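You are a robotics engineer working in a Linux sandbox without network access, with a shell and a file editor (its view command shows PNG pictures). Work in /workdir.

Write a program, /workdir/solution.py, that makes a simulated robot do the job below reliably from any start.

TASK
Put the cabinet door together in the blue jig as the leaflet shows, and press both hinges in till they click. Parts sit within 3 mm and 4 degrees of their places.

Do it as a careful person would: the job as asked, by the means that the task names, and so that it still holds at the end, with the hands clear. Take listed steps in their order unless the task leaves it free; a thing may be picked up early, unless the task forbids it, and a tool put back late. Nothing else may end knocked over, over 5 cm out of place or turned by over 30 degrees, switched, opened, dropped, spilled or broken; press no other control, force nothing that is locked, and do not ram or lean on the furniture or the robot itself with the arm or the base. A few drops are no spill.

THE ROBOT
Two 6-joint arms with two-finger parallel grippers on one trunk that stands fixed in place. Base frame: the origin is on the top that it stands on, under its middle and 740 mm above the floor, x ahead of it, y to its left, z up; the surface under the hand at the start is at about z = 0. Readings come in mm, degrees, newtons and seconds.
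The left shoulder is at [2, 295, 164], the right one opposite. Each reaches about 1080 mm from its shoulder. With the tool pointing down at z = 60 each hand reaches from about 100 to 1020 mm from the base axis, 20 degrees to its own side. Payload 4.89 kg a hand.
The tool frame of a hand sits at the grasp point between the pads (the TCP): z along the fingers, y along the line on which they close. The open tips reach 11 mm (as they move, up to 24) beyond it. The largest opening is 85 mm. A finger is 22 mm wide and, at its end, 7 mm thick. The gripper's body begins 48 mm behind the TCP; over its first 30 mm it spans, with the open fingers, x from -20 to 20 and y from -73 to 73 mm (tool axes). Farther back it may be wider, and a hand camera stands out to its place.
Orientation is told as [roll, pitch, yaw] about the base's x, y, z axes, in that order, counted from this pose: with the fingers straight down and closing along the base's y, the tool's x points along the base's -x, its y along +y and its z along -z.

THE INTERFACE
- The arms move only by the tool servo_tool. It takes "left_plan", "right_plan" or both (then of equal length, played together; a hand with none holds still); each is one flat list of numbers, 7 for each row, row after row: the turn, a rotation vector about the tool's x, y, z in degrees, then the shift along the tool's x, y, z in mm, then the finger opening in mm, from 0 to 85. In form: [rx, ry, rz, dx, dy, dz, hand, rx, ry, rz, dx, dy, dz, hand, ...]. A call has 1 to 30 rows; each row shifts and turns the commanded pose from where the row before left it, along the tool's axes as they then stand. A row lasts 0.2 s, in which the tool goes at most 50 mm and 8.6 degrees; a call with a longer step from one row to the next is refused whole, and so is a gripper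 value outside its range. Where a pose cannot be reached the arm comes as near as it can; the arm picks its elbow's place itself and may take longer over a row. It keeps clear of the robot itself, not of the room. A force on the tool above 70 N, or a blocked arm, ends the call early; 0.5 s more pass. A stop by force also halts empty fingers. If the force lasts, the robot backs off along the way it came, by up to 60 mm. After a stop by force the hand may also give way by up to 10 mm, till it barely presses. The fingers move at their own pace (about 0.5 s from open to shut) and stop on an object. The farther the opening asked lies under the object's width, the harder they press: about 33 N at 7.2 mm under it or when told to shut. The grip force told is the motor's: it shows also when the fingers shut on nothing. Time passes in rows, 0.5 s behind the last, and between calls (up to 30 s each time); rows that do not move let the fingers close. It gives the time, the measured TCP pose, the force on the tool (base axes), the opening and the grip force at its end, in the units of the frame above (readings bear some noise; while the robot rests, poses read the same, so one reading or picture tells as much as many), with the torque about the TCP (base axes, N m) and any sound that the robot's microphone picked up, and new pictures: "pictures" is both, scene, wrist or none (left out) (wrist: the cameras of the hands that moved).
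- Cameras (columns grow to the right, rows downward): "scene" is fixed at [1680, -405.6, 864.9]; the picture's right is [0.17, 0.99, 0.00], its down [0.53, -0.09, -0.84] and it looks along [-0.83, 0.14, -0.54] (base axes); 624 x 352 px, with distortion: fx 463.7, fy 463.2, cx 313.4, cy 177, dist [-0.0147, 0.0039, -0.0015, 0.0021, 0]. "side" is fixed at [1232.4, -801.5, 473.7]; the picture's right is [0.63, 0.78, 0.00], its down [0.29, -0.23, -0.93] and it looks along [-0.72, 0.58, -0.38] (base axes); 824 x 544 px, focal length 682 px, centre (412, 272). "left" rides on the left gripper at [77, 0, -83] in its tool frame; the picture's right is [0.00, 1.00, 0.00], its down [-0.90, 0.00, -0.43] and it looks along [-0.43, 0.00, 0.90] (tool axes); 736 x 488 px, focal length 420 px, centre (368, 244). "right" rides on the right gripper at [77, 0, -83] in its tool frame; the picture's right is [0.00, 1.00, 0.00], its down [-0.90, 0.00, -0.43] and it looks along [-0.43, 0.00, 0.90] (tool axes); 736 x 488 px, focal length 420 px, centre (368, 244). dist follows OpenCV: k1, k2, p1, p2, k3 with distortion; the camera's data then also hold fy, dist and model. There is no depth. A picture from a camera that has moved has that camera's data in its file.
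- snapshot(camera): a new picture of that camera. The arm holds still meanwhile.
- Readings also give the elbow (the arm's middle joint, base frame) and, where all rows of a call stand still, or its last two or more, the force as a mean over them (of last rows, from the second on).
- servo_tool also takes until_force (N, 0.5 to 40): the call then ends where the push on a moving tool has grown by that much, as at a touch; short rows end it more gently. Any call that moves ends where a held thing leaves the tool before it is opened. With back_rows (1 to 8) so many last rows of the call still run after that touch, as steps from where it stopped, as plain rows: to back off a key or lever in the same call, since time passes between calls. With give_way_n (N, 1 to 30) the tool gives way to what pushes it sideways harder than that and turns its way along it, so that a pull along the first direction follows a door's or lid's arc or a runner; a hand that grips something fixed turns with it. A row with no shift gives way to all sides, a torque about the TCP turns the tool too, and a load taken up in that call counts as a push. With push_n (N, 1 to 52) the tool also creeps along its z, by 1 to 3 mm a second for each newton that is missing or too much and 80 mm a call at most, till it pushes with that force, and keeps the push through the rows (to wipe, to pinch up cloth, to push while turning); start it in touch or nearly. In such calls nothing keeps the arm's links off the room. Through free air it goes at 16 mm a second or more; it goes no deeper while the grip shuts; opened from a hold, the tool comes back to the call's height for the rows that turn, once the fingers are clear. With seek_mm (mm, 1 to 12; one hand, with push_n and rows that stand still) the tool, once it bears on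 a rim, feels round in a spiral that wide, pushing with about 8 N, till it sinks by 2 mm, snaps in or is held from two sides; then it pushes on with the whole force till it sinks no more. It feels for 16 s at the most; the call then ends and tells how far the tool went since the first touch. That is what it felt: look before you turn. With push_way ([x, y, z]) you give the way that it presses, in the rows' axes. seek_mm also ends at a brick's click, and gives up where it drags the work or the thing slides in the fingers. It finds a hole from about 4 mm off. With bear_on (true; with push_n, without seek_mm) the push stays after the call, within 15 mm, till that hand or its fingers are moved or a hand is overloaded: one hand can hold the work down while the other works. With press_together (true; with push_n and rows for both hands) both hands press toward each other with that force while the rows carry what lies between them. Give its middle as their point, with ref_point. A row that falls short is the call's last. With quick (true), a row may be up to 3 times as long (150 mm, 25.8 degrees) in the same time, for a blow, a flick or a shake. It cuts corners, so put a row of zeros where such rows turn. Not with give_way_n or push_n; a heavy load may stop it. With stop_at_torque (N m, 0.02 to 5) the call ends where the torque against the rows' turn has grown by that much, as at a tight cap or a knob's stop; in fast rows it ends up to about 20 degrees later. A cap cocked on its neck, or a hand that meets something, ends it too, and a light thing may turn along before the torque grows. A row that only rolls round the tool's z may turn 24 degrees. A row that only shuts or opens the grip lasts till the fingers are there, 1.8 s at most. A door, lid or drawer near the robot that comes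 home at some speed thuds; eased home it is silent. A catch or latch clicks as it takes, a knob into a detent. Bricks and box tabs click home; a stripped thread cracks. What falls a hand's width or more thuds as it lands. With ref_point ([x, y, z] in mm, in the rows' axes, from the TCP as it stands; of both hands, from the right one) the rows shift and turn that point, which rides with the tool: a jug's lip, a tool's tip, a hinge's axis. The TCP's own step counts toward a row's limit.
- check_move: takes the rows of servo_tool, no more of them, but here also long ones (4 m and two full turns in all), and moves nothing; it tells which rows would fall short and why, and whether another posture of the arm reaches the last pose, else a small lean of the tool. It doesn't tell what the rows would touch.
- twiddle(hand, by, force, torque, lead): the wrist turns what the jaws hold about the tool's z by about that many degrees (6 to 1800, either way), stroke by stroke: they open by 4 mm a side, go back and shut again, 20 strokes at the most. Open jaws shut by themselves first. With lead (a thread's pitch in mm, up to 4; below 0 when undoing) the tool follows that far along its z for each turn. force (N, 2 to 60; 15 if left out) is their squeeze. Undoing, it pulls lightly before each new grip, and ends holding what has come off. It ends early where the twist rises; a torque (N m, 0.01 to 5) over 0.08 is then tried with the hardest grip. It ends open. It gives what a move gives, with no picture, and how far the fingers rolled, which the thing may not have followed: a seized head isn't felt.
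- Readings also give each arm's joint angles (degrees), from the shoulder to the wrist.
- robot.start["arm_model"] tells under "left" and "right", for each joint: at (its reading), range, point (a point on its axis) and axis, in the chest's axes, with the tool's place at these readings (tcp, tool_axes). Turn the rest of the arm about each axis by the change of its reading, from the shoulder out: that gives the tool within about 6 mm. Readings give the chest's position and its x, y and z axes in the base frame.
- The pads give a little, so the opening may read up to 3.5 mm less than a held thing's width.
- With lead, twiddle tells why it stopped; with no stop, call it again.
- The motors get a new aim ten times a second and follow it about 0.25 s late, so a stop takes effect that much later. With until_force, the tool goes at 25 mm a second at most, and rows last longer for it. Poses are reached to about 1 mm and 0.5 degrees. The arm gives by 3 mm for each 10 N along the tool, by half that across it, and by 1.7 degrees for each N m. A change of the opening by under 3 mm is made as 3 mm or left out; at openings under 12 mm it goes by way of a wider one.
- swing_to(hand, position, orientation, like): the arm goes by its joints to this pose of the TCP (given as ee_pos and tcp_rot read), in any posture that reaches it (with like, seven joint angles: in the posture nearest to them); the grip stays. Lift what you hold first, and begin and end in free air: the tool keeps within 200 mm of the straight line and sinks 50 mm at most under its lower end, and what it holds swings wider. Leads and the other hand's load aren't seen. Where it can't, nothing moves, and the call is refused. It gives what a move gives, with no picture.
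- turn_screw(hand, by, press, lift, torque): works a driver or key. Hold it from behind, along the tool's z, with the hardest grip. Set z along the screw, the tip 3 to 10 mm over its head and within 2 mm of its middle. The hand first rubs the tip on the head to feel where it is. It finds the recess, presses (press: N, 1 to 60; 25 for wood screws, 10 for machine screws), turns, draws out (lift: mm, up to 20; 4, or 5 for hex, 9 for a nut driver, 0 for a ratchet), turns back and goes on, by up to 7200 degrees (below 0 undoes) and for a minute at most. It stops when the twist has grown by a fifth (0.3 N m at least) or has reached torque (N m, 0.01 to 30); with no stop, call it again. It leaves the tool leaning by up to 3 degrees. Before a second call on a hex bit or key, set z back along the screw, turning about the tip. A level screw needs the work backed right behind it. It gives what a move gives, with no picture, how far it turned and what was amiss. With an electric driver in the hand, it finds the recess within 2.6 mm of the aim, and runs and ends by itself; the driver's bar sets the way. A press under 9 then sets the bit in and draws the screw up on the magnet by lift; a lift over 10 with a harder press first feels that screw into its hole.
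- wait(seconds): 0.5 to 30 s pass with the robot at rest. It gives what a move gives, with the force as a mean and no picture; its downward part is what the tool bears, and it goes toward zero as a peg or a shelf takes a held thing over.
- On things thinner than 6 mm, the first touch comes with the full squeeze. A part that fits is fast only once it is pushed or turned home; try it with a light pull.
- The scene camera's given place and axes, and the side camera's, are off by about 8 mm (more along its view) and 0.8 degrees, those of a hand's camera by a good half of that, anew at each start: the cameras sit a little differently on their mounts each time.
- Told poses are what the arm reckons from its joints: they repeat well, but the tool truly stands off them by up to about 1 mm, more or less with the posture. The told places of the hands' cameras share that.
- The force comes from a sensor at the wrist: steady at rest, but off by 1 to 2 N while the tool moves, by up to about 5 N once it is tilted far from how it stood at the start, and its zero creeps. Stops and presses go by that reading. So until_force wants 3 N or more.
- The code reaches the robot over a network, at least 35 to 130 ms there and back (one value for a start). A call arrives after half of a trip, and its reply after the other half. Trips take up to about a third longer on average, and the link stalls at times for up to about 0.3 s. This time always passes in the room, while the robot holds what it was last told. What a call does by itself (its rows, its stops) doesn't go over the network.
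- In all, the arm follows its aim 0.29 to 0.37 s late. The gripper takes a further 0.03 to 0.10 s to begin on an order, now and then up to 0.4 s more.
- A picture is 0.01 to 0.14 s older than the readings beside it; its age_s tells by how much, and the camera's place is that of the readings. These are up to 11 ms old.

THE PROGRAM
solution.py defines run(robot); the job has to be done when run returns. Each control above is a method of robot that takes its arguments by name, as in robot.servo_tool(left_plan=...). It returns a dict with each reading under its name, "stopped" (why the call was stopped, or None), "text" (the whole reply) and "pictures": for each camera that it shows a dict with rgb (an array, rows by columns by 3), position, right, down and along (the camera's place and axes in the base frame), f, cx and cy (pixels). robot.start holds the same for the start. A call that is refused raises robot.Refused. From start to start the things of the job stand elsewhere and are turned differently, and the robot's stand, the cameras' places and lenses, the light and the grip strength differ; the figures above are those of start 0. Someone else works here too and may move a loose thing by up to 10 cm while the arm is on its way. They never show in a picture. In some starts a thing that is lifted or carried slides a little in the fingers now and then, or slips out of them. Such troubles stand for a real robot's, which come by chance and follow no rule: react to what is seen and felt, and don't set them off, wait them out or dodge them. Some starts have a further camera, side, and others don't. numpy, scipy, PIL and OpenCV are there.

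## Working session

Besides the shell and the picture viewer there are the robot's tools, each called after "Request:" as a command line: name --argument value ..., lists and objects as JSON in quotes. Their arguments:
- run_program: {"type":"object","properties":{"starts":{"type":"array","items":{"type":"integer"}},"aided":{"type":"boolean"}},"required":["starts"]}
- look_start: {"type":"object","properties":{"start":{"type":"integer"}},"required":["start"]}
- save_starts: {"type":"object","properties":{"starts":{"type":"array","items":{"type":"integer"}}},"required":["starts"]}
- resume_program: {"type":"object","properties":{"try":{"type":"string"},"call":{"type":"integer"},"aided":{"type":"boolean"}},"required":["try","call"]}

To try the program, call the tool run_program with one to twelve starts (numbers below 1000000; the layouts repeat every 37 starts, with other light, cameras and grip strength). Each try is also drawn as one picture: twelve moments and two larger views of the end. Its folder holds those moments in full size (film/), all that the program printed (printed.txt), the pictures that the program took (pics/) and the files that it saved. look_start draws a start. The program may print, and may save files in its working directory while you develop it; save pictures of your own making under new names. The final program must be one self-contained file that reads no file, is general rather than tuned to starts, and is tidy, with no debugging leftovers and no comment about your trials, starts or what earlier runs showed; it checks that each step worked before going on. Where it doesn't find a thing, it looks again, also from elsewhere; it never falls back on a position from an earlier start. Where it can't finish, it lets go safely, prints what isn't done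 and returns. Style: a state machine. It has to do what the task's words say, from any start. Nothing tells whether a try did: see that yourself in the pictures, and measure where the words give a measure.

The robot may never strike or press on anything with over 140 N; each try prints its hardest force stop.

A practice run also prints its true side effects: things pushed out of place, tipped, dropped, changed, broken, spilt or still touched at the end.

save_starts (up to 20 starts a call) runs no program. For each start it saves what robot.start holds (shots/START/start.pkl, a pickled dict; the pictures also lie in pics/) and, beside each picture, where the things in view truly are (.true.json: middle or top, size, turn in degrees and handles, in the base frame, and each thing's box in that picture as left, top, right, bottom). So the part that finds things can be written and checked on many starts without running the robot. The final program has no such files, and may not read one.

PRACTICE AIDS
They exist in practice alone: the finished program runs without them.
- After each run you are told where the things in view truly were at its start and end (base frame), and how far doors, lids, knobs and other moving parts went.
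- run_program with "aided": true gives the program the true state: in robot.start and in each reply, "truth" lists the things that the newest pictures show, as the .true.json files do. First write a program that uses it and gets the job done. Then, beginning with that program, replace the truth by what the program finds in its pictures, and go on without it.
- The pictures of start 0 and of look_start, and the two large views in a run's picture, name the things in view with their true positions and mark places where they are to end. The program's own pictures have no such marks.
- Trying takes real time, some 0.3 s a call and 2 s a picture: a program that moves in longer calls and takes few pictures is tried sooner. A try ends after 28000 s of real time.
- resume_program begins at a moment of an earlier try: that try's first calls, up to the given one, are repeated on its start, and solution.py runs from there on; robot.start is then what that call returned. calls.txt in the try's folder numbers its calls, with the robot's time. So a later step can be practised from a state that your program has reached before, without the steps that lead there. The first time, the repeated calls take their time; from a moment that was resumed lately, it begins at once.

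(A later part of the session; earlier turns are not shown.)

```bash
cd /workdir && cat src/p5_arm.py
```

```text
# ---------------------------------------------------------------- moving

STIFFNESS = 6.6         # N for each mm that the tool gives sideways
SENSOR = 0.135          # m from the wrist's force sensor to the TCP


class Trouble(Exception):
    """A step did not work."""


class Arm:
    """One arm with its gripper and camera."""

    def __init__(self, cell, hand):
        self.cell, self.hand = cell, hand
        self.linkage = Linkage(hand, cell.robot.start)
        self.aim = self.tool            # the commanded pose
        self.asked = 85.0               # the commanded opening
        self.held = self.grasp = self.width = None      # the part, its pose in the tool's frame, the opening
        self.stopped, self.claims, self.rest = None, (), np.zeros((2, 3))

    def reading(self, name):
        return np.array(self.cell.readings[f'{self.hand}_{name}'], float)

    @property
    def tool(self):
        turned = Rotation.from_euler('xyz', self.reading('tcp_rot'), degrees=True)
        return pose(turned.as_matrix(), self.reading('ee_pos')) @ DOWN

    @property
    def opening(self):
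        return float(np.clip(self.reading('opening'), 0, 85))

    @property
    def felt(self):
        """The force and the torque on the tool beyond those at the last taring."""
        return np.array([self.reading('ft_force'), self.reading('ft_torque')]) - self.rest

    @property
    def joints(self):
        return np.delete(self.reading('joint angles'), 2)

    @property
    def is_parked(self):
        return gap(self.tool, PARKED[self.hand])[0] < 10

    @property
    def mate(self):
        return self.cell.arms[HANDS[self.hand == 'left']]

    def balls(self, T=None):
        """Balls that fill the arm as it stands, or with its tool at this pose."""
        q, T = (self.joints, self.tool) if T is None else (self.linkage.joints(T), T)
        hand = gripper_balls(self.opening)
        links = np.zeros((0, 4)) if np.isnan(q).any() else self.linkage.balls(q)[0]
        return np.vstack([links, np.c_[moved(T, hand[:, :3]), hand[:, 3]]])

    @contextlib.contextmanager
    def supposed(self, *tools):
        """Lets the other arm plan as if this one stood at these tool poses."""
        before, self.claims = self.claims, tools
        try:
            yield
        finally:
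            self.claims = before

    def alone(self):
        """Lets this arm plan as if the other one were parked."""
        return self.mate.supposed(PARKED[self.mate.hand])

    def play(self, poses, **options):
        """One call that leads the commanded pose through these poses, a row for each."""
        chain = np.concatenate([self.aim[None], poses])
        steps = to_step(inv(chain[:-1]) @ chain[1:])
        rows = np.c_[steps[:, 3:], steps[:, :3], np.full(len(steps), self.asked)]
        reply = self.cell.call('servo_tool', **{f'{self.hand}_plan': rows.ravel().tolist()}, **options)
        self.stopped = reply['stopped'] or next((key for key in reply if 'out of reach' in key or 'leant' in key), None)
        self.aim = self.tool if self.stopped else poses[-1]
        if self.stopped and "row's line" in self.stopped:
            line = np.concatenate([between(a, b, np.linspace(0, 1, 21)) for a, b in zip(chain, chain[1:])])
            self.aim = line[np.add(*gap(line, self.tool)).argmin()]
        if self.held:
            self.held.pose = self.tool @ self.grasp
            if self.opening < self.width - 4:
                part, self.width = self.held, self.opening
                if self.opening < 2.5 or 'left the tool' in str(self.stopped):
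                    self.held = part.pose = None
                raise Trouble(f'the {part.kind} slipped in the {self.hand} hand')
        return not self.stopped

    def follow(self, way, pace, turn_pace, **options):
        """Goes through closely spaced poses, easing in and out; the paces are per row."""
        way = np.concatenate([self.aim[None], way])
        distance, angle = gap(way[:-1], way[1:])
        done = np.r_[0, np.cumsum(np.maximum(distance / pace, angle / turn_pace) + 1e-6)]
        legs = int(np.ceil(done[-1] / 25))
        length = done[-1] / legs
        count = int(np.ceil(length)) + (4 if pace > 5 else 0)
        speeds = np.minimum(np.minimum(np.arange(1, count + 1), np.arange(count, 0, -1)), 4 if pace > 5 else 1)
        for leg in range(legs):
            marks = np.interp((leg + np.cumsum(speeds) / speeds.sum()) * length, done, np.arange(len(way)))
            before = np.minimum(marks.astype(int), len(way) - 2)
            poses = np.stack([between(way[i], way[i + 1], m - i) for i, m in zip(before, marks)])
            if not self.play(poses, **options):
                return False
        return True

    def slide(self, T, pace=10.0, **options):
        """Goes straight to a pose; tells whether it got there unstopped."""
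        return self.follow(between(self.aim, T, np.linspace(0, 1, 9)[1:]), pace, min(pace / 2, 6), **options)

    def feel(self, T, force=6.0, pace=2.0):
        """Goes slowly to a pose, stopping at a touch; tells whether it got there."""
        return self.slide(T, pace, until_force=force)

    def nudge(self, change):
        """Moves the commanded pose a short way, by a change in the base frame, and rests to read the force."""
        T = change @ self.aim
        rows = 1 + int(gap(self.aim, T)[0] / 3)
        self.play(between(self.aim, T, np.minimum(np.arange(1, rows + 4) / rows, 1)))

    def tare(self):
        self.play(np.stack([self.aim] * 5))
        self.rest = self.rest + self.felt

    def steer(self, T, point, axis):
        """Brings a point of the tool's frame to where a pose puts it, above all along one axis.

        The arm moves in small jumps, so this takes some tries.  It doesn't fight a touch.
        """
        tries = []
        for _ in range(6):
            off = moved(self.tool, point[None])[0] - moved(T, point[None])[0] - self.felt[0] / STIFFNESS
            tilt = gap(self.tool, T)[1] / 0.45
            tries.append((max(abs(off @ axis) / 0.3, np.linalg.norm(off) / 1.1, tilt), self.aim))
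            if tries[-1][0] < 1:
                return
            self.nudge(T @ inv(self.tool) if tilt > 1 and len(tries) < 3 else shift(-off))
        self.nudge(min(tries, key=lambda one: one[0])[1] @ inv(self.aim))

    def settle(self, T, within=0.9):
        """In free air: takes up what the measured pose is off by."""
        for _ in range(2):
            distance, angle = gap(self.tool, T)
            if distance < within and angle < 0.35:
                return
            self.aim = self.tool
            self.slide(T)

    def grip(self, opening):
        self.asked = float(np.clip(opening, 0, 85))
        self.play(np.stack([self.aim] * 4))

    def let_go(self):
        self.held = None
        self.grip(self.opening + 14)
        self.withdraw()

    def withdraw(self):
        self.feel(self.aim @ shift(0, 0, -BACKING[-1]), 10, 5)

    def travel(self, T, way=None):
        """Goes to a pose by a free way."""
        if way is None:
            way = self.cell.space(self).route(self.tool, T)
        if way is None:
            raise Trouble(f'no free way for the {self.hand} arm')
        poses = self.linkage.tool(way)
        poses[:, :3, 3] += T[:3, 3] - poses[-1, :3, 3]
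        if not self.follow(poses[1:], *((28, 6) if self.held else (42, 7.5))):
            raise Trouble(f'the {self.hand} arm did not get through: {self.stopped}')
        self.settle(T, 1.5)


class Cell:
    """The robot and what it knows of the things around it."""

    def __init__(self, robot):
        self.robot, self.readings = robot, robot.start
        self.arms = {hand: Arm(self, hand) for hand in HANDS}
        self.mounts = {hand: np.eye(4) for hand in HANDS}
        self.kit = Thing('kit')
        self.parts = []
        self.unknown = None             # the space of things that are not found yet
        self.clicks = 0

    def call(self, control, **arguments):
        try:
            self.readings = getattr(self.robot, control)(**arguments)
        except self.robot.Refused as refusal:
            raise Trouble(f'{control} was refused: {refusal}')
        self.clicks += any(sound in str(self.readings.get('heard')) for sound in ('snap', 'click'))
        return self.readings

    def things(self, without=()):
        return [self.kit] + [p for p in self.parts if p.pose is not None and p not in without]

    def space(self, arm, opening=None, without=(), load=None):
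        """The room for an arm, with what it holds or with the given points as its load."""
        fixed = (TABLE + LEAFLET_SPACE).at(self.kit.pose)
        if self.unknown:
            fixed = fixed + self.unknown
        if load is None and arm.held:
            load = moved(arm.grasp, arm.held.shape.feelers)
        solids = solids_of(self.things((arm.held, *without)), fixed)
        neighbour = np.vstack([arm.mate.balls(T) for T in arm.mate.claims or [None]])
        return Space(arm.linkage, solids, neighbour, arm.opening if opening is None else opening, load, self.kit.pose)

    def blockers(self, camera):
        """The camera's own fingers, in its frame, and balls for the rest of the robot."""
        balls = np.vstack([arm.balls() for arm in self.arms.values() if arm.hand != camera])
        if camera not in HANDS:
            return None, balls
        arm = self.arms[camera]
        fingers = Solids.around(gripper_clouds(arm.opening)).at(inv(CAMERA @ self.mounts[camera]))
        return fingers, np.vstack([balls, arm.balls()[:26]])

    def view(self, camera, picture=None):
        picture = picture or self.robot.snapshot(camera=camera)['pictures'][camera]
        return View(picture, camera, self.mounts.get(camera, np.eye(4)), *self.blockers(camera))

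    def first_view(self, arm, tools):
        """A picture from the first of these tool poses that the arm gets to; None if there is none."""
        space = self.space(arm)
        for T in tools[:6]:
            way = space.route(arm.tool, T)
            if way is not None:
                arm.travel(T, way)
                return self.view(arm.hand)
        return None

    def look_from(self, arm, eye, target, down):
        """A picture from the free pose nearest to the wished one (kit frame)."""
        spread = np.linspace(0.01, 1, 400)[:, None]
        eyes = np.add(eye, RNG.normal(size=(400, 3)) * spread * 70)
        downs = down + RNG.normal(size=(400, 3)) * spread * 0.5
        along = unit(target - eyes)
        tools = self.kit.pose @ axes(along, np.cross(downs, along), eyes) @ inv(CAMERA)
        return self.first_view(arm, tools[self.space(arm).clearance(arm.linkage.joints(tools, JOINT_SPARE)) > 20])

    def look_at(self, arm, thing, count, focus=None, steepest=0.6, earlier=()):
        """Pictures of a thing, each from where it adds most to what the ones before tell about its pose."""
        views = []
        for _ in range(count):
            view = self.first_view(arm, self.viewpoints(arm, thing, [*earlier, *views], focus, steepest))
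            views += [view] if view else []
        return views

    def viewpoints(self, arm, thing, earlier, focus, steepest):
        points = thing.shape.corners if focus is None else focus
        away = unit(RNG.normal(size=(5000, 3)))
        away = away[away[:, 2] > steepest]
        targets = RNG.dirichlet(np.full(len(points), 1.5 / len(points)), len(away)) @ moved(thing.pose, points)
        eyes = targets + away * (205 + RNG.exponential(60, (len(away), 1)))
        cameras = axes(-away, RNG.normal(size=away.shape), eyes) @ turn(X, -9)
        tools = cameras @ inv(CAMERA)
        q = arm.linkage.joints(tools, JOINT_SPARE)
        effort = abs(q - arm.joints) @ [1, 1, 1, 0.5, 0.5, 0.4]
        some = np.argsort(effort)[:900]
        some = some[self.space(arm).clearance(q[some]) > 22]
        some = RNG.permutation(some[:400])[:150]

        solids, like = solids_of(self.things()), self.robot.start['pictures'][arm.hand]
        known = np.diag(FREE ** -2) + sum(view.knowledge(thing, solids) for view in earlier)
        levers = np.concatenate([np.broadcast_to(np.eye(3), (len(points), 3, 3)),
                                 np.radians(np.cross(points[:, None], np.eye(3)))], 2).reshape(-1, 6)
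        fingers, balls = self.blockers(arm.hand)
        costs = []
        for i in some:
            sight = Sight(cameras[i], (like['f'], like['cx'], like['cy']), like['rgb'].shape[1::-1], fingers, balls[:-26])
            doubt = np.linalg.inv(known + sight.knowledge(thing, solids))
            costs.append(np.log(((levers @ doubt) * levers).sum()) + effort[i] / 700)
        return tools[some[np.argsort(costs)]]

    def park(self, arm):
        """Takes an arm out of the other one's way."""
        if not arm.is_parked:
            arm.travel(PARKED[arm.hand])
```

```bash
cd /workdir && cat src/p6_grasp.py
```

```text
# ---------------------------------------------------------------- choosing grips

def both_ways(*values):
    return sorted({s * v for v in values for s in SIDES})


STILE_PINCHES = [(1, 19, box(both_ways(0, 25, 50), (0,), both_ways(0, 5.5, 12))),
                 (2, 57, box(both_ways(0, 25, 50), both_ways(0, 3, 5.5), (0,)))]
# Per kind: the axis on which the fingers close, the width there, and places for the middle between the tips.
PINCHES = {'plain stile': STILE_PINCHES, 'bored stile': STILE_PINCHES,
           'panel': [(1, 5.6, box(both_ways(0, 35, 70, 82), (0,), both_ways(0, 28, 42)))],
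           'rail': [(0, 57, box((0,), both_ways(0, 5.5, 7.5), both_ways(0, 10, 18, 26, 34))),
                    (1, 19, box(both_ways(0, 8), (0,), both_ways(0, 12, 24, 34)))],
           'hinge': [(1, 15.8, box((21, 27, 38, 50), (0,), (2.8, 5.5, 13))), (0, 34, box((0,), (0,), (-1.5,)))]}
BACKING = np.array([0, 6, 14, 24, 38, 60.0])    # stations on the way to a grip
LIFT = 35.0
PLIERS_OPENING = 35.0
RESTING = {'plain stile': [Z, -Z, Y, -Y], 'bored stile': [Z, -Z, Y, -Y], 'rail': [Y, -Y], 'panel': [Y, -Y],
           'hinge': [Z - 0.3 * X]}
NO_LOAD = np.zeros((0, 3))


class Grips:
    """Ways to hold a part at one width: tool poses in the part's frame, and how good each is.

    Planning adds the opening to come in with, the lean that the closing fingers give to the part,
    the goal (a pose and the gates before it), and the grip with which the other hand takes over there.
    """

    def __init__(self, axis, width, tools, merits):
        self.axis, self.width, self.tools, self.merits = axis, width, tools, merits
        self.openings, self.lean, self.goal, self.onward = np.full(len(tools), width + 14.0), np.eye(4), None, None

    def but(self, **changes):
        grips = copy.copy(self)
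        vars(grips).update(changes)
        return grips

    def only(self, chosen):
        return self.but(tools=self.tools[chosen], merits=self.merits[chosen], openings=self.openings[chosen])


def pinches(kind, axis, width, tips):
    """The grips that close along this axis of the part with enough of the pads on it."""
    closing, solids = np.eye(3)[axis], SHAPES[kind].solids
    level = turn(closing, np.arange(0, 360, 15)) @ axes(np.roll(closing, 1), np.roll(closing, 2))
    turned = np.concatenate([level, level @ turn(Z, 180)])
    tools = (shift(tips)[:, None] @ turned @ shift(0, 0, -tip_reach(width))).reshape(-1, 4, 4)
    pad = box(np.linspace(-10, 10, 6), (0,), tip_reach(width) - np.linspace(1, 36, 14))
    touch = np.array([solids.distance(moved(tools, pad + s * (width / 2 - 1.5) * Y)) < 0 for s in SIDES])
    area = touch.sum(2).min(0)
    balls = gripper_balls(width + 6)
    good = ((solids.distance(moved(tools, balls[:, :3])) - balls[:, 3]).min(1) > 1) & (area >= 12)
    middles = moved(tools[good], (touch.all(0)[good] @ pad / area[good, None])[:, None])[:, 0]
    slant = np.degrees(np.arccos(np.minimum(abs(tools[good, :3, 2]).max(1), 1)))
    return Grips(axis, width, tools[good], 0.7 * np.log(area[good]) - np.linalg.norm(middles, axis=1) / 35 - slant / 30)


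GRIPS = {kind: [pinches(kind, *pinch) for pinch in ways] for kind, ways in PINCHES.items()}


def ranked(choice):
    """The grips one by one, the best first."""
    return sorted((grips.only(i) for grips in choice for i in range(len(grips.tools))), key=lambda grip: -grip.merits)


def best_merit(choice):
    return max([grips.merits.max() for grips in choice] + [-5])


def room(space, stations, least, spare=JOINT_SPARE):
    """The least clearance over each row's stations (tool poses); rows under least aren't followed up."""
    gaps = np.full(len(stations[0]), np.inf)
    for tools in stations:
        live = gaps >= least
        if live.any():
            gaps[live] = np.minimum(gaps[live], space.clearance(space.linkage.joints(tools[live], spare)))
    return gaps


def backed(tools):
    return [tools @ shift(0, 0, -back) for back in BACKING]


def takeable(cell, arm, part, choice):
    """Those of the grips with which the arm can take the part where it lies; the closing tips may just touch down."""
    found = []
    for grips in choice:
        tools = part.pose @ grips.lean @ grips.tools
        shut = room(cell.space(arm, grips.width, [part], NO_LOAD), [tools, shift(0, 0, LIFT) @ tools], -1.2)
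        gaps, openings = np.zeros((2, len(tools)))
        for play, least in ((24, 4), (16, 2.5), (24, 2.5), (10, 1.5)):
            left = (shut >= -1.2) & (openings == 0)
            coming = room(cell.space(arm, grips.width + play, load=NO_LOAD), backed(tools[left]), least)
            fits = np.flatnonzero(left)[coming >= least]
            gaps[fits] = np.minimum(coming[coming >= least], shut[fits] + 4)
            openings[fits] = grips.width + play
        merits = grips.merits + np.minimum(gaps, 6) / 6 - 1.5 * (shut < 0.9)
        found.append(grips.but(merits=merits, openings=openings).only(openings > 0))
    return [grips for grips in found if len(grips.tools)]


def leans(cell, part):
    """Turns, in its own frame, to which a lying part is free to give way when the fingers close on it askew."""
    shape = part.shape
    length, upward = np.eye(3)[np.ptp(shape.corners, axis=0).argmax()], part.pose[2, :3]
    turns = np.concatenate([turn(upward, both_ways(8, 16)), turn(length, both_ways(8))])
    turns = shift(shape.middle) @ turns @ shift(-shape.middle)
    turns = shift(np.outer((shape.corners @ upward).min() - (moved(turns, shape.corners) @ upward).min(1), upward)) @ turns
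    gaps = solids_of(cell.things([part])).distance(moved(shift(0, 0, 3) @ part.pose @ turns, shape.skin)).min(1)
    return turns[gaps > 0]


def placeable(cell, arm, part, choice, goals):
    """Those of the grips with which the arm can bring the part to one of the goals, and leave it there."""
    found = []
    for grips, (T, gates) in itertools.product(choice, goals):
        way = [shift(gate) @ T @ grips.tools for gate in [np.zeros(3), *gates]]
        gaps = room(cell.space(arm, grips.width, [part], NO_LOAD), way, 0.5)
        live = gaps >= 0.5
        leaving = room(cell.space(arm, grips.width + 14, [part], NO_LOAD), backed(way[0][live]), 0.5)
        gaps[live] = np.minimum(gaps[live] + 4, leaving)
        found.append(grips.but(merits=grips.merits + np.minimum(gaps, 6) / 6, goal=(T, gates)).only(gaps >= 0.5))
    return [grips for grips in found if len(grips.tools)]


def resting_poses(cell, part, count=1500):
    """Poses in which the part would lie free on the board."""
    ups = np.array(RESTING[part.kind])[RNG.integers(0, len(RESTING[part.kind]), count)]
    yaws = RNG.integers(0, 2, count) * 180 + RNG.uniform(-1, 1, count) * (6 if 'stile' in part.kind else 90)
    poses = shift(RNG.uniform((-380, -140, 0), (380, 130, 0), (count, 3))) @ turn(Z, yaws) @ inv(axes(ups, X))
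    poses[:, 2, 3] = BOARD_Z - moved(poses, part.shape.corners)[..., 2].min(1)
    points = moved(poses, part.shape.feelers)
    others = solids_of(cell.things([part]))
    apart = Solids(others.faces[1:]).distance(moved(cell.kit.pose, points)).min(1)
    return cell.kit.pose @ poses[(abs(points[..., :2]) < (400, 150)).all((1, 2)) & (apart > 14)]


def layable(cell, arm, part, choice, goals=()):
    """Those of the grips with which the arm can lay the part down where it can then be taken for a goal."""
    fitting = placeable(cell, arm, part, GRIPS[part.kind], goals) if goals else GRIPS[part.kind]
    found = []
    for T in resting_poses(cell, part)[:150]:
        laying = placeable(cell, arm, part, choice, [(T, [LIFT * Z])])
        with part.supposed(T):
            onward = laying and takeable(cell, arm, part, fitting)
        if onward:
            for grips in laying:
                grips.merits += 2 * best_merit(onward) - gap(part.pose, T)[0] / 400
            found += laying
        if len(found) > 25:
            break
    return found


def passable(cell, giver, part, choice, goals):
    """Those of the grips with which the arm can hold the part out so that the other one can take it for a goal."""
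    taker = giver.mate
    with taker.alone():
        fitting = placeable(cell, taker, part, GRIPS[part.kind], goals)
    holds = ranked(choice)
    if not holds or not fitting:
        return []
    count = 3000
    holds = [holds[i] for i in RNG.integers(0, min(len(holds), 150), count)]
    poses = (cell.kit.pose @ shift(RNG.uniform((60, -110, 170), (300, -40, 330), (count, 3)))
             @ turn(Z, RNG.uniform(0, 360, count)) @ turn(Y, RNG.normal(0, 8, count)) @ turn(X, RNG.uniform(0, 360, count)))
    tools = poses @ np.array([grip.tools for grip in holds])
    gaps = room(cell.space(giver, holds[0].width + 14, [part], NO_LOAD), backed(tools)[::5], 25)
    gaps = np.minimum(gaps, solids_of(cell.things([part])).distance(moved(poses, part.shape.feelers)).min(1))
    found = []
    for i in np.flatnonzero((gaps > 25) & (tools[:, 2, 2] < -0.2))[:200]:
        with part.supposed(poses[i]), giver.supposed(tools[i]):
            taking = ranked(takeable(cell, taker, part, fitting))
        if taking:
            hold = holds[i].but(merits=holds[i].merits + taking[0].merits, goal=(poses[i], [np.zeros(3)]), onward=taking[0])
            found.append(hold.only(np.newaxis))
        if len(found) > 25:
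            break
    return found


def dragging(cell, arm, part, count=400):
    """A way to draw a hemmed-in part into the open with the shut fingers on its top.

    It is a tool pose just over the part and the level shift to make from there, or None.
    """
    skin = moved(part.pose, part.shape.skin)
    tops = skin[(part.shape.normals @ part.pose[2, :3] > 0.7) & (skin[:, 2] > skin[:, 2].max() - 8)]
    if not len(tops):
        return None
    tops = tops[np.argsort(np.linalg.norm(tops - part.middle, axis=1))[:len(tops) // 8 + 1]]
    tools = axes(RNG.normal(size=(count, 3)) * (0.3, 0.3, 0) - Z, RNG.normal(size=(count, 3)))
    lowest = moved(tools, box((-11, 11), (-7.3, 7.3), (tip_reach(0),)))
    tools[:, :3, 3] = RNG.choice(tops, count) + 5 * Z - lowest[np.arange(count), lowest[..., 2].argmin(1)]
    space, others = cell.space(arm, 0, [part], NO_LOAD), solids_of(cell.things([part]))
    tools = tools[room(space, [shift(0, 0, -5) @ tools, *backed(tools)], 3) >= 3]
    pulls = unit(RNG.normal(size=(count, 3)) * (1, 1, 0)) * RNG.uniform(35, 100, (count, 1))
    gaps = np.array([others.distance(skin[::3] + 3 * Z + share * pulls[:, None]).min(1) for share in np.linspace(0, 1, 6)])
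    ends = moved(inv(cell.kit.pose), part.middle + pulls)
    pulls = pulls[(gaps > min(gaps[0, 0] - 0.5, 1)).all(0) & (abs(ends[:, :2]) < (390, 140)).all(1)]
    best, found = -np.inf, None
    for pull in pulls[:16]:
        gaps = room(space, [shift(share * pull - 5 * Z) @ tools for share in (1, 0.25, 0.5, 0.75)]
                    + [shift(pull + 60 * Z) @ tools], 3)
        if (gaps >= 3).any():
            with part.supposed(shift(pull) @ part.pose):
                merit = best_merit(takeable(cell, arm, part, GRIPS[part.kind])) - np.linalg.norm(pull) / 100
            if merit > max(best, -4):
                best, found = merit, (tools[(np.minimum(gaps, 10) - 30 * tools[:, 2, 2]).argmax()], pull)
    return found


def pliers(cell, arm, hinge, seat):
    """Tool poses that put one finger on a wing of the hinge and the other behind the stile."""
    tools = []
    for (slant, x, y), s, roll in itertools.product([(30, -13, 13), (25, -18, 10), (40, -11, 15)], SIDES, (0, 180)):
        along = -turn(Z, s * slant)[:3, 0]
        tools.append(seat @ axes(along, np.cross(Z, along), (x, s * y, -8)) @ shift(0, 0, -tip_reach(21)) @ turn(Z, roll))
    tools = np.array(tools)
    return tools[room(cell.space(arm, PLIERS_OPENING, [hinge]), backed(tools), 2) >= 2]


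def is_feasible(cell, arm, part, grip):
    """Whether there are free ways to the grip, and with the part from there to the first gate."""
    T, gates = grip.goal
    tool = part.pose @ grip.lean @ grip.tools
    if cell.space(arm, grip.openings).route(arm.tool, tool @ shift(0, 0, -BACKING[-1])) is None:
        return False
    carrying = cell.space(arm, grip.width, [part], moved(inv(grip.tools), part.shape.feelers))
    return carrying.route(shift(0, 0, LIFT) @ tool, shift(gates[0]) @ T @ grip.tools) is not None


def first_feasible(cell, arm, part, choice):
    return next((grip for grip in ranked(choice)[:20] if is_feasible(cell, arm, part, grip)), None)
```

```bash
cd /workdir && sed -n 1,400p src/p7_job.py
```

```text
# ---------------------------------------------------------------- the job

class Place:
    """Where a part belongs (kit frame), and how it gets there.

    It goes by two gates (offsets), and from the second one along its way, this much aside,
    through the mouths: each lies so far from home, and is narrow along an axis.
    """

    def __init__(self, kind, T, gates, mouths, way=-Z, aside=(0, 0, 0)):
        self.kind, self.pose, self.gates, self.mouths, self.way = kind, T, np.array(gates, float), mouths, way
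        self.hover = aside + way * (self.gates[-1] @ way)
        self.short = 1.5 * (kind == 'hinge')        # a hinge stands proud till it is pressed
        self.part, self.clicked = None, False


ALIKE = {kind: [np.eye(4)] + [turn(axis, 180) for axis in turns] for kind, turns in     # turns that change nothing
         {'plain stile': [Z], 'bored stile': [], 'rail': [X], 'panel': [X, Y, Z], 'hinge': []}.items()}
SETTLED = np.array([1.0] * 3 + [0.6] * 3)
SLANT = 1.5         # the panel goes into the rails' grooves slanted, one corner after the other
CORNER_LEAD = 101.5 * np.sin(np.radians(SLANT))
# Views: the hand, its eye, what it looks at, and the picture's downward direction (kit frame).
ANY_WAY = np.zeros(3)
OVERVIEW = [('left', (450, -30, 400), (370, -30, 0), X), ('left', (190, -230, 400), (200, -70, 30), -Y),
            ('left', (30, -300, 350), (0, -100, 30), ANY_WAY),
            ('left', (340, -130, 430), (340, -100, 0), -Y), ('left', (330, 60, 400), (320, 30, 0), -Y),
            ('right', (-40, -70, 470), (-40, -70, 0), -Y), ('right', (-270, -90, 420), (-320, -110, 0), -Y),
            ('right', (-330, -90, 400), (-370, -50, 0), -X), ('right', (60, -40, 470), (30, -20, 0), X - Y)]
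DOOR_VIEWS = [('left', (170, -180, 330), (10, 40, 160), -Z), ('right', (-120, -150, 400), (-10, 40, 170), -Z)]


class Job:
    """The state machine: each state does one thing and names the next one."""

    def __init__(self, robot):
        self.cell = Cell(robot)
        self.cell.parts = [Thing(kind) for kind in ('panel', 'plain stile', 'plain stile', 'rail', 'rail', 'hinge', 'hinge')]
        self.worker = self.cell.arms['right']
        self.lower = Place('plain stile', shift(0, DOOR_Y, 52.5), [(0, -24, 128), (0, -3, 106)],
                           [(96, X), (27, Y)], aside=(0, -0.8, 0))
        self.rails = [Place('rail', shift(s * 121.5, DOOR_Y, 134) @ turn(Z, 90 - 90 * s),
                            [(-s * 30, -10, 40), (-s * 1.5, -1.5, 13)], [(8.6, Y)], aside=(s * 0.4, 0, 0)) for s in SIDES]
        self.panel = Place('panel', shift(0, DOOR_Y, 133), [(0, -22, 150), (0, 0, 130.5)],
                           [(124.2, X), (115.5, Y), (9.5, Y)])
        self.upper = Place('bored stile', shift(0, DOOR_Y, 215.5), [(0, -26, 36), (0, -1.5, 13)], [(8.6, Y)])
        self.hinges = [Place('hinge', axes(-Y, Z, (s * BORE_X, DOOR_Y - 9.5, 215.5 + BORE_Z)),
                             [(0, -45, 0), (0, -15.5, 0)], [(11.5, X)], Y) for s in SIDES]
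        self.leaflet = [[self.lower], self.rails, [self.panel], [self.upper], self.hinges]
        # To be taken anew, a rail can stand midway in the stile's groove, and the panel in its clips.
        self.clips = Place('panel', PANEL_CLIPS, [(0, 0, 50), (0, 0, 27)], [(22, Y)])
        self.stands = [self.clips] + [Place('rail', shift(0, DOOR_Y, 134) @ turn(Z, yaw), [(0, -10, 40), (0, 0, 13)],
                                            [(8.6, Y)]) for yaw in (0, 180)]
        self.part = self.target = self.place = None     # the part at hand, its place, and where it goes now
        self.grip = self.then = self.origin = None      # how it is held, the state after its carrying, where it lay
        self.alike, self.trail = np.eye(4), []          # which way round it goes in, and the tool poses on its way
        self.plans, self.setbacks, self.in_doubt = collections.Counter(), 0, True

    def run(self):
        state, troubles = self.survey, 0
        for _ in range(400):
            note('STATE', state.__name__, self.cell.readings['time_s'], CALLS[0]), dump(self, state.__name__)  #D
            try:
                state = state()
            except Trouble as trouble:
                print(f'{state.__name__}: {trouble}')
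                state, troubles = self.recover, troubles + 1
            if state is None or troubles > MOST_TROUBLES:
                break
        self.finish()

    def again(self, state, reason):
        """Names a state to go back to, but only a few times in a row."""
        self.setbacks += 1
        note('again', reason)  #D
        if self.setbacks > 4:
            raise Trouble(reason)
        return state

    # ---- what is known

    @property
    def watcher(self):
        return self.worker.mate

    @property
    def places(self):
        return sum(self.leaflet, [])

    @property
    def fitted(self):
        return [place.part for place in self.places if place.part]

    def loose(self, kind=None):
        return [p for p in self.cell.parts if p not in self.fitted and kind in (None, p.kind)]

    def goal(self, place):
        """The pose for a place, taking in how the parts stand that it joins."""
        kit = self.cell.kit.pose
        if place in self.hinges and self.upper.part:
            return self.upper.part.pose @ inv(self.upper.pose) @ place.pose
        if place.kind == 'rail' and self.lower.part:
            stile = inv(kit) @ self.lower.part.pose
            aside = stile[1, 3] + stile[1, 0] / stile[0, 0] * place.pose[0, 3] - DOOR_Y
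            return kit @ shift(0, aside, 0) @ place.pose
        if place in (self.panel, self.upper) and all(rail.part for rail in self.rails):
            left, right = (moved(inv(kit) @ rail.part.pose, np.array([[-19, 0, 57.0]]))[0] for rail in self.rails)
            middle, yaw = (left + right) / 2, np.degrees(np.arctan2(*(right - left)[1::-1]))
            return kit @ shift(middle[0] * (place is self.panel), middle[1], place.pose[2, 3]) @ turn(Z, yaw)
        return kit @ place.pose

    def goals(self, place):
        gates = place.gates @ self.cell.kit.pose[:3, :3].T
        return [(self.goal(place) @ alike, gates) for alike in ALIKE[place.kind]]

    def nearest_alike(self, part, place):
        return min(ALIKE[part.kind], key=lambda alike: gap(self.goal(place) @ alike, part.pose)[1])

    def sits(self, part, place, within=2.3):
        """Whether the part is in this place, by default with a margin to what the task allows."""
        T = self.goal(place) if place in self.hinges else self.cell.kit.pose @ place.pose
        distance, angle = gap(T @ self.nearest_alike(part, place), part.pose)
        return distance < within + 2 * place.short and angle < 1.3 * within + 2 * place.short

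    @property
    def home(self):
        """The held part's pose where it is going."""
        return self.goal(self.place) @ self.alike

    @property
    def front(self):
        """The held part's corners that go in first, in its own frame."""
        corners = self.part.shape.corners
        depth = moved(inv(self.cell.kit.pose) @ self.home, corners) @ self.place.way
        return corners[depth > depth.max() - 3]

    @property
    def offset(self):
        """How far the held part's front is from home (kit frame)."""
        return (moved(self.part.pose, self.front) - moved(self.home, self.front)).mean(0) @ self.cell.kit.pose[:3, :3]

    def tool_at(self, offset, slant=0):
        """The tool's pose that puts the held part at this offset from home, slanted about its front."""
        pivot = pose(self.cell.kit.pose[:3, :3], moved(self.home, self.front).mean(0))
        return pivot @ shift(offset) @ turn(Y, slant) @ inv(pivot) @ self.home @ inv(self.worker.grasp)

    def off(self):  #D
        step = to_step(inv(self.home) @ self.part.pose)[3:]  #D
        return np.r_[self.offset, step @ (inv(self.cell.kit.pose) @ self.home)[:3, :3].T]  #D
  #D
    @property
    def top_offset(self):
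        """How far the bored stile stands along the jig from its place."""
        return (inv(self.cell.kit.pose) @ self.upper.part.pose)[0, 3]

    def move_top(self, change):
        """Notes that the bored stile has moved, and the hinges with it."""
        for place in (self.upper, *self.hinges):
            if place.part:
                place.part.pose = change @ place.part.pose

    def lying_in(self, poses, shape, depth, but):
        """A loose part that a shape at one of these poses would enter by more than this depth."""
        points = moved(np.array(poses), shape.skin)
        return next((p for p in self.loose() if p is not but and p.solids.distance(points).min() < -depth), None)

    def lying_on(self, part):
        return self.lying_in([shift(0, 0, h) @ part.pose for h in (8, 16, 28)], part.shape, 3, part)

    # ---- looking

    def look_round(self, wishes):
        views = []
        for hand, *where in wishes:
            self.cell.park(self.cell.arms[hand].mate)
            views.append(self.cell.look_from(self.cell.arms[hand], *map(np.array, where)))
        return [view for view in views if view]

    def further_views(self):
        """Views from new places: all over the board if a part is missing, or else at the stiles' faces."""
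        if all(part.pose is not None for part in self.cell.parts):
            stiles = [inv(self.cell.kit.pose) @ stile.pose for stile in self.loose('plain stile')]
            sights = [(T[:3, 3], s * 170 * T[:3, 1] * (1, 1, 0)) for T in stiles for s in SIDES]
        else:
            sights = [((x, RNG.uniform(-150, 150), 0), RNG.normal(0, 70, 3) * (1, 1, 0)) for x in np.linspace(450, -450, 6)]
        return [(HANDS[int(at[0] < 0)], at + aside + 340 * Z, at, ANY_WAY) for at, aside in sights]

    def is_there(self, part, views):
        """Whether new pictures show the part where it is thought to be, or can't show it."""
        cell, seen = self.cell, Thing(part.kind, part.pose, 2.5 * SETTLED)
        others = cell.things([part])
        align(views, [seen], [10, 8, 6, 4, 3, 3], hiding=others, wobble=len(views) == 1)
        clues = [Clues(view, cell.kit, others[1:], part.middle) for view in views]
        credible = is_credible(seen, clues, others, 3)
        part.support = seen.support
        note('there', part.kind, seen.support, seen.seen, seen.cover, to_step(inv(part.pose) @ seen.pose))  #D
        if not credible: shot(cell, views[:3], 'there', seen)  #D
        return credible or seen.seen < 60

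    def fit_door(self, views, held=()):
        """Fits the jig and the parts in it to new pictures."""
        cell = self.cell
        for part in self.fitted:
            part.slack = SETTLED * ([0.05, 1, 1, 1, 1, 1] if part is self.lower.part else 1)
        if self.upper.part:
            stile = self.upper.part
            slid = likeliest(stile, stile.pose @ shift(np.outer(range(-9, 10, 3), X)), views, cell.things([stile]))
            self.move_top(slid @ inv(stile.pose))
        things = [cell.kit, *self.fitted, *held]
        align(views, things, [5, 4, 4, 3, 3, 2, 2], hiding=cell.things(things)[1:], wobble=True)

    def review_door(self, views):
        """Strikes off the parts that have left their places, from the top down to the first that bears."""
        self.fit_door(views)
        for step in self.leaflet[::-1]:
            for place in step:
                if place.part and not (self.sits(place.part, place) and self.is_there(place.part, views)):
                    place.part, place.clicked = None, False
            if any(place.part for place in step):
                return

    def find_parts(self, views):
        """Finds the loose parts, first where they were and then anywhere; gives those that aren't found."""
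        cell = self.cell
        for finder in (refit, search):
            for part in self.loose():
                if (part.pose is None) == (finder is search):
                    found = finder(part if finder is refit else part.kind, views, cell.kit, cell.things([part])[1:])
                    part.pose = found.pose if found else None
        missing = [f'a {part.kind}' for part in cell.parts if part.pose is None]
        if not missing and len(self.loose('plain stile')) == 2 and not self.find_bores(views):
            return ['the bores']
        return missing

    def find_bores(self, views):
        cell, guesses = self.cell, []
        for stile, axis in itertools.product(self.loose('plain stile'), (X, Y)):
            plain = judged('plain stile', stile.pose, views, cell.things([stile]))
            bored = judged('bored stile', stile.pose @ turn(axis, 180), views, cell.things([stile]))
            guesses.append((bored.evidence - plain.evidence, stile, bored))
        note('bores', np.array([g[0] for g in guesses]))  #D
        (second, *_), (gain, stile, bored) = sorted(guesses, key=lambda guess: guess[0])[-2:]
        if gain > second + 20:
            cell.parts[cell.parts.index(stile)] = bored
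        return gain > second + 20

    def measure(self, count, focus=None, ahead=()):
        """Measures the held part against the jig and the parts in it, from the hand and from aside.

        ahead are the tool poses that the watching arm has to leave free.
        """
        cell, arm, part = self.cell, self.worker, self.part
        part.slack = np.array([6, 6, 6, 2, 2, 2.0])
        part.slack[self.grip.axis::3] = 1.5, 5
        others, expected = cell.things([part]), Thing(part.kind, part.pose)
        own, views = cell.view(arm.hand), [] if self.watcher.is_parked else [cell.view(self.watcher.hand)]

        shifts = shift(np.vstack([np.zeros(3)] + [d * np.delete(np.eye(3), self.grip.axis, 0) for d in (-4, -2, 2, 4)]))
        for count in (count, 1, 2):
            with arm.supposed(arm.tool, *ahead):
                views += cell.look_at(self.watcher, part, count, focus, 0.1, views)
            self.fit_door([own, *views], [part])
            if judged(part.kind, part.pose, views, others).support < 0.8:
                note('weak')  #D
                slid = slid_poses(expected, arm.tool, [own, *views], cell.kit, others[1:])
                part.pose = likeliest(part, [part.pose, *slid], [own, *views], others)
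            before = part.pose  #D
            part.pose = likeliest(part, part.pose @ shifts, [own, *views], others)
            note('jitter', to_step(inv(before) @ part.pose))  #D
            self.fit_door([own, *views], [part])
            best = judged(part.kind, part.pose, views, others)
            note('measured', to_step(inv(expected.pose) @ part.pose), 'sup', best.support, int(best.seen), 'kit', cell.kit.support, np.array([p.support for p in self.fitted]), np.array([int(p.seen) for p in self.fitted]))  #D
            shot(cell, [own, *views], 'measure', part)  #D
            if best.support > 0.62 and best.seen > 30:
                break
        else:
            raise Trouble(f'the {part.kind} is not made out in the hand')
        arm.grasp = inv(arm.tool) @ part.pose
        if any(other.seen > 120 and other.support < 0.4 for other in self.fitted if other.kind != 'hinge'):
            raise Trouble('a part of the door has left its place')

    # ---- leading a held part

    def thread(self):
        """Lowers the plain stile past the stops' chamfers, stepping away from each touch:
        a push on its end would turn it in the fingers."""
        arm, along = self.worker, self.cell.kit.pose[:3, 0]
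        arm.nudge(shift(0, 0, 98.5 - self.offset[2]))
        arm.tare()
        for _ in range(40):
            force = arm.felt[0] @ along
            note('thread', self.off(), arm.felt[0] @ self.cell.kit.pose[:3, :3], arm.felt[1] @ self.cell.kit.pose[:3, :3])  #D
            if abs(force) > 1.1:
                arm.nudge(shift(along * np.sign(force) * 0.7))
            elif self.offset[2] > 86:
                arm.nudge(shift(0, 0, -1))
            else:
                return

    def lead(self, stop, slanted=False):
        """Leads the held part along its way till it bears this far from home, or is a little past that.

        It yields to what guides it; where it lands on a rim, it backs off and tries beside.
        A slanted part stops at the lightest touch, and the torque tells which corner that is.
        Tells whether the part got there.
        """
        arm, place, R = self.worker, self.place, self.cell.kit.pose[:3, :3]
        depths, searches = np.array([depth for depth, _ in place.mouths]), {}
        way, left, aside, push, jams = R @ place.way, -self.offset @ place.way, np.zeros(3), 0, 0
        for _ in range(250):
            free = min(left - depth - 4 for depth in (*depths, stop) if left > depth - 8)
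            if free > 5 and push < 2.5:
                arm.feel(shift(way * min(free, 25) + aside) @ arm.aim)
            else:
                arm.nudge(shift(way * (1 if slanted or left < stop + 2 else 1.5) + aside))
            force, torque = arm.felt
            left, push = -self.offset @ place.way, -force @ way
            twist = (torque + SENSOR * np.cross(arm.tool[:3, 2], force)) @ R[:, 1]
            note('lead', self.off(), force @ R, torque @ R, twist)  #D
            if left < stop - 1.5 or (left < stop + 2 and push > 2.5):
                return True
            if slanted:
                blocked = push > 2.5 or abs(twist) > 0.12
            else:
                blocked = push > 6 or (abs(torque @ arm.tool[:3, 1]) > 0.27 and place is not self.lower)
                aside = force + way * push
                aside = np.clip((aside - np.clip(aside, -0.8, 0.8)) / 5, -0.6, 0.6)
            if blocked or arm.stopped:
                arm.nudge(shift(aside - 2.5 * way))
                corner = slanted * np.sign(twist + torque @ R[:, 1])
                misses = abs(left + corner * CORNER_LEAD - depths)
                mouth = misses.argmin()
                search = searches.setdefault((mouth, corner), self.hops(place.mouths[mouth][1]))
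                jams += misses[mouth] > 4
                if jams > 3 or (misses[mouth] <= 4 and not next(search, False)):
                    return False
        return False

    def hops(self, axis):
        """Shifts the held part to ever new places along an axis, as long as nothing is in the way."""
        arm, direction = self.worker, self.cell.kit.pose[:3, :3] @ axis
        tried = [self.offset @ axis]
        for hop in np.diff([0, 0.5, -0.5, 1, -1, 1.5, -1.5, 2, -2, 2.5, -2.5]):
            arm.nudge(shift(direction * hop))
            if abs(arm.felt[0] @ direction) > 6:
                return
            if abs(np.subtract(tried, self.offset @ axis)).min() > 0.4:
                tried.append(self.offset @ axis)
                note('hop', axis, np.array(tried))  #D
                yield True

    def retrace(self):
        """Takes the held part back the way it came, or leaves it where it sticks."""
        while self.trail:
            if not self.worker.feel(self.trail.pop(), 15, 4):
                self.trail = []
                self.worker.let_go()
                raise Trouble(f'the {self.part.kind} sticks')

    def swap(self):
        """Lets the hands change roles over a part that is being handed over."""
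        self.worker, self.grip = self.watcher, self.grip.onward.but(onward=self.grip)

    # ---- states

    def survey(self):
        """Finds the kit, fits the cameras' seats to it, and finds all parts."""
        cell, kit = self.cell, self.cell.kit
        is_first = not self.part
        if kit.pose is None:
            pictures = cell.robot.start['pictures']
            kit.pose = spot_kit([cell.view(camera, pictures[camera]) for camera in pictures if camera != 'side'])
        cell.unknown = Solids.around([box((-520, 520), (-220, 170), (0, 150)),
                                      box((-200, 200), (0, 140), (0, 250 if is_first else 300))]).at(kit.pose)
        views = self.look_round(sorted(OVERVIEW + DOOR_VIEWS * bool(self.fitted), key=lambda wish: wish[0]))
        if len(views) < 3:
            raise Trouble('the arms do not get over the board')
        if is_first:
            kit.pose = spot_kit(views)
        mounts = cell.mounts if is_first else None
        kit.slack = np.array([30, 30, 2, 0.1, 0.1, 3])
        align(views, [kit], np.repeat([16, 12, 8, 6, 5, 3, 2], 3), mounts, self.fitted, wobble=True)
        kit.slack = None
        note('kit', to_step(kit.pose), kit.support, [to_step(m) for m in cell.mounts.values()])  #D
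        if kit.support < 0.5:
            raise Trouble('the board with the jig is not found')
        self.review_door(views)
        missing = self.find_parts(views)
        for _ in range(2):
            if missing:
                note('missing', missing)  #D
                views += self.look_round(self.further_views())
                self.fit_door(views)
                missing = self.find_parts(views)
        shot(cell, views, 'survey')  #D
        if missing:
            raise Trouble(f'not found: {", ".join(missing)}')
        for part in cell.parts:
            part.slack = SETTLED
```

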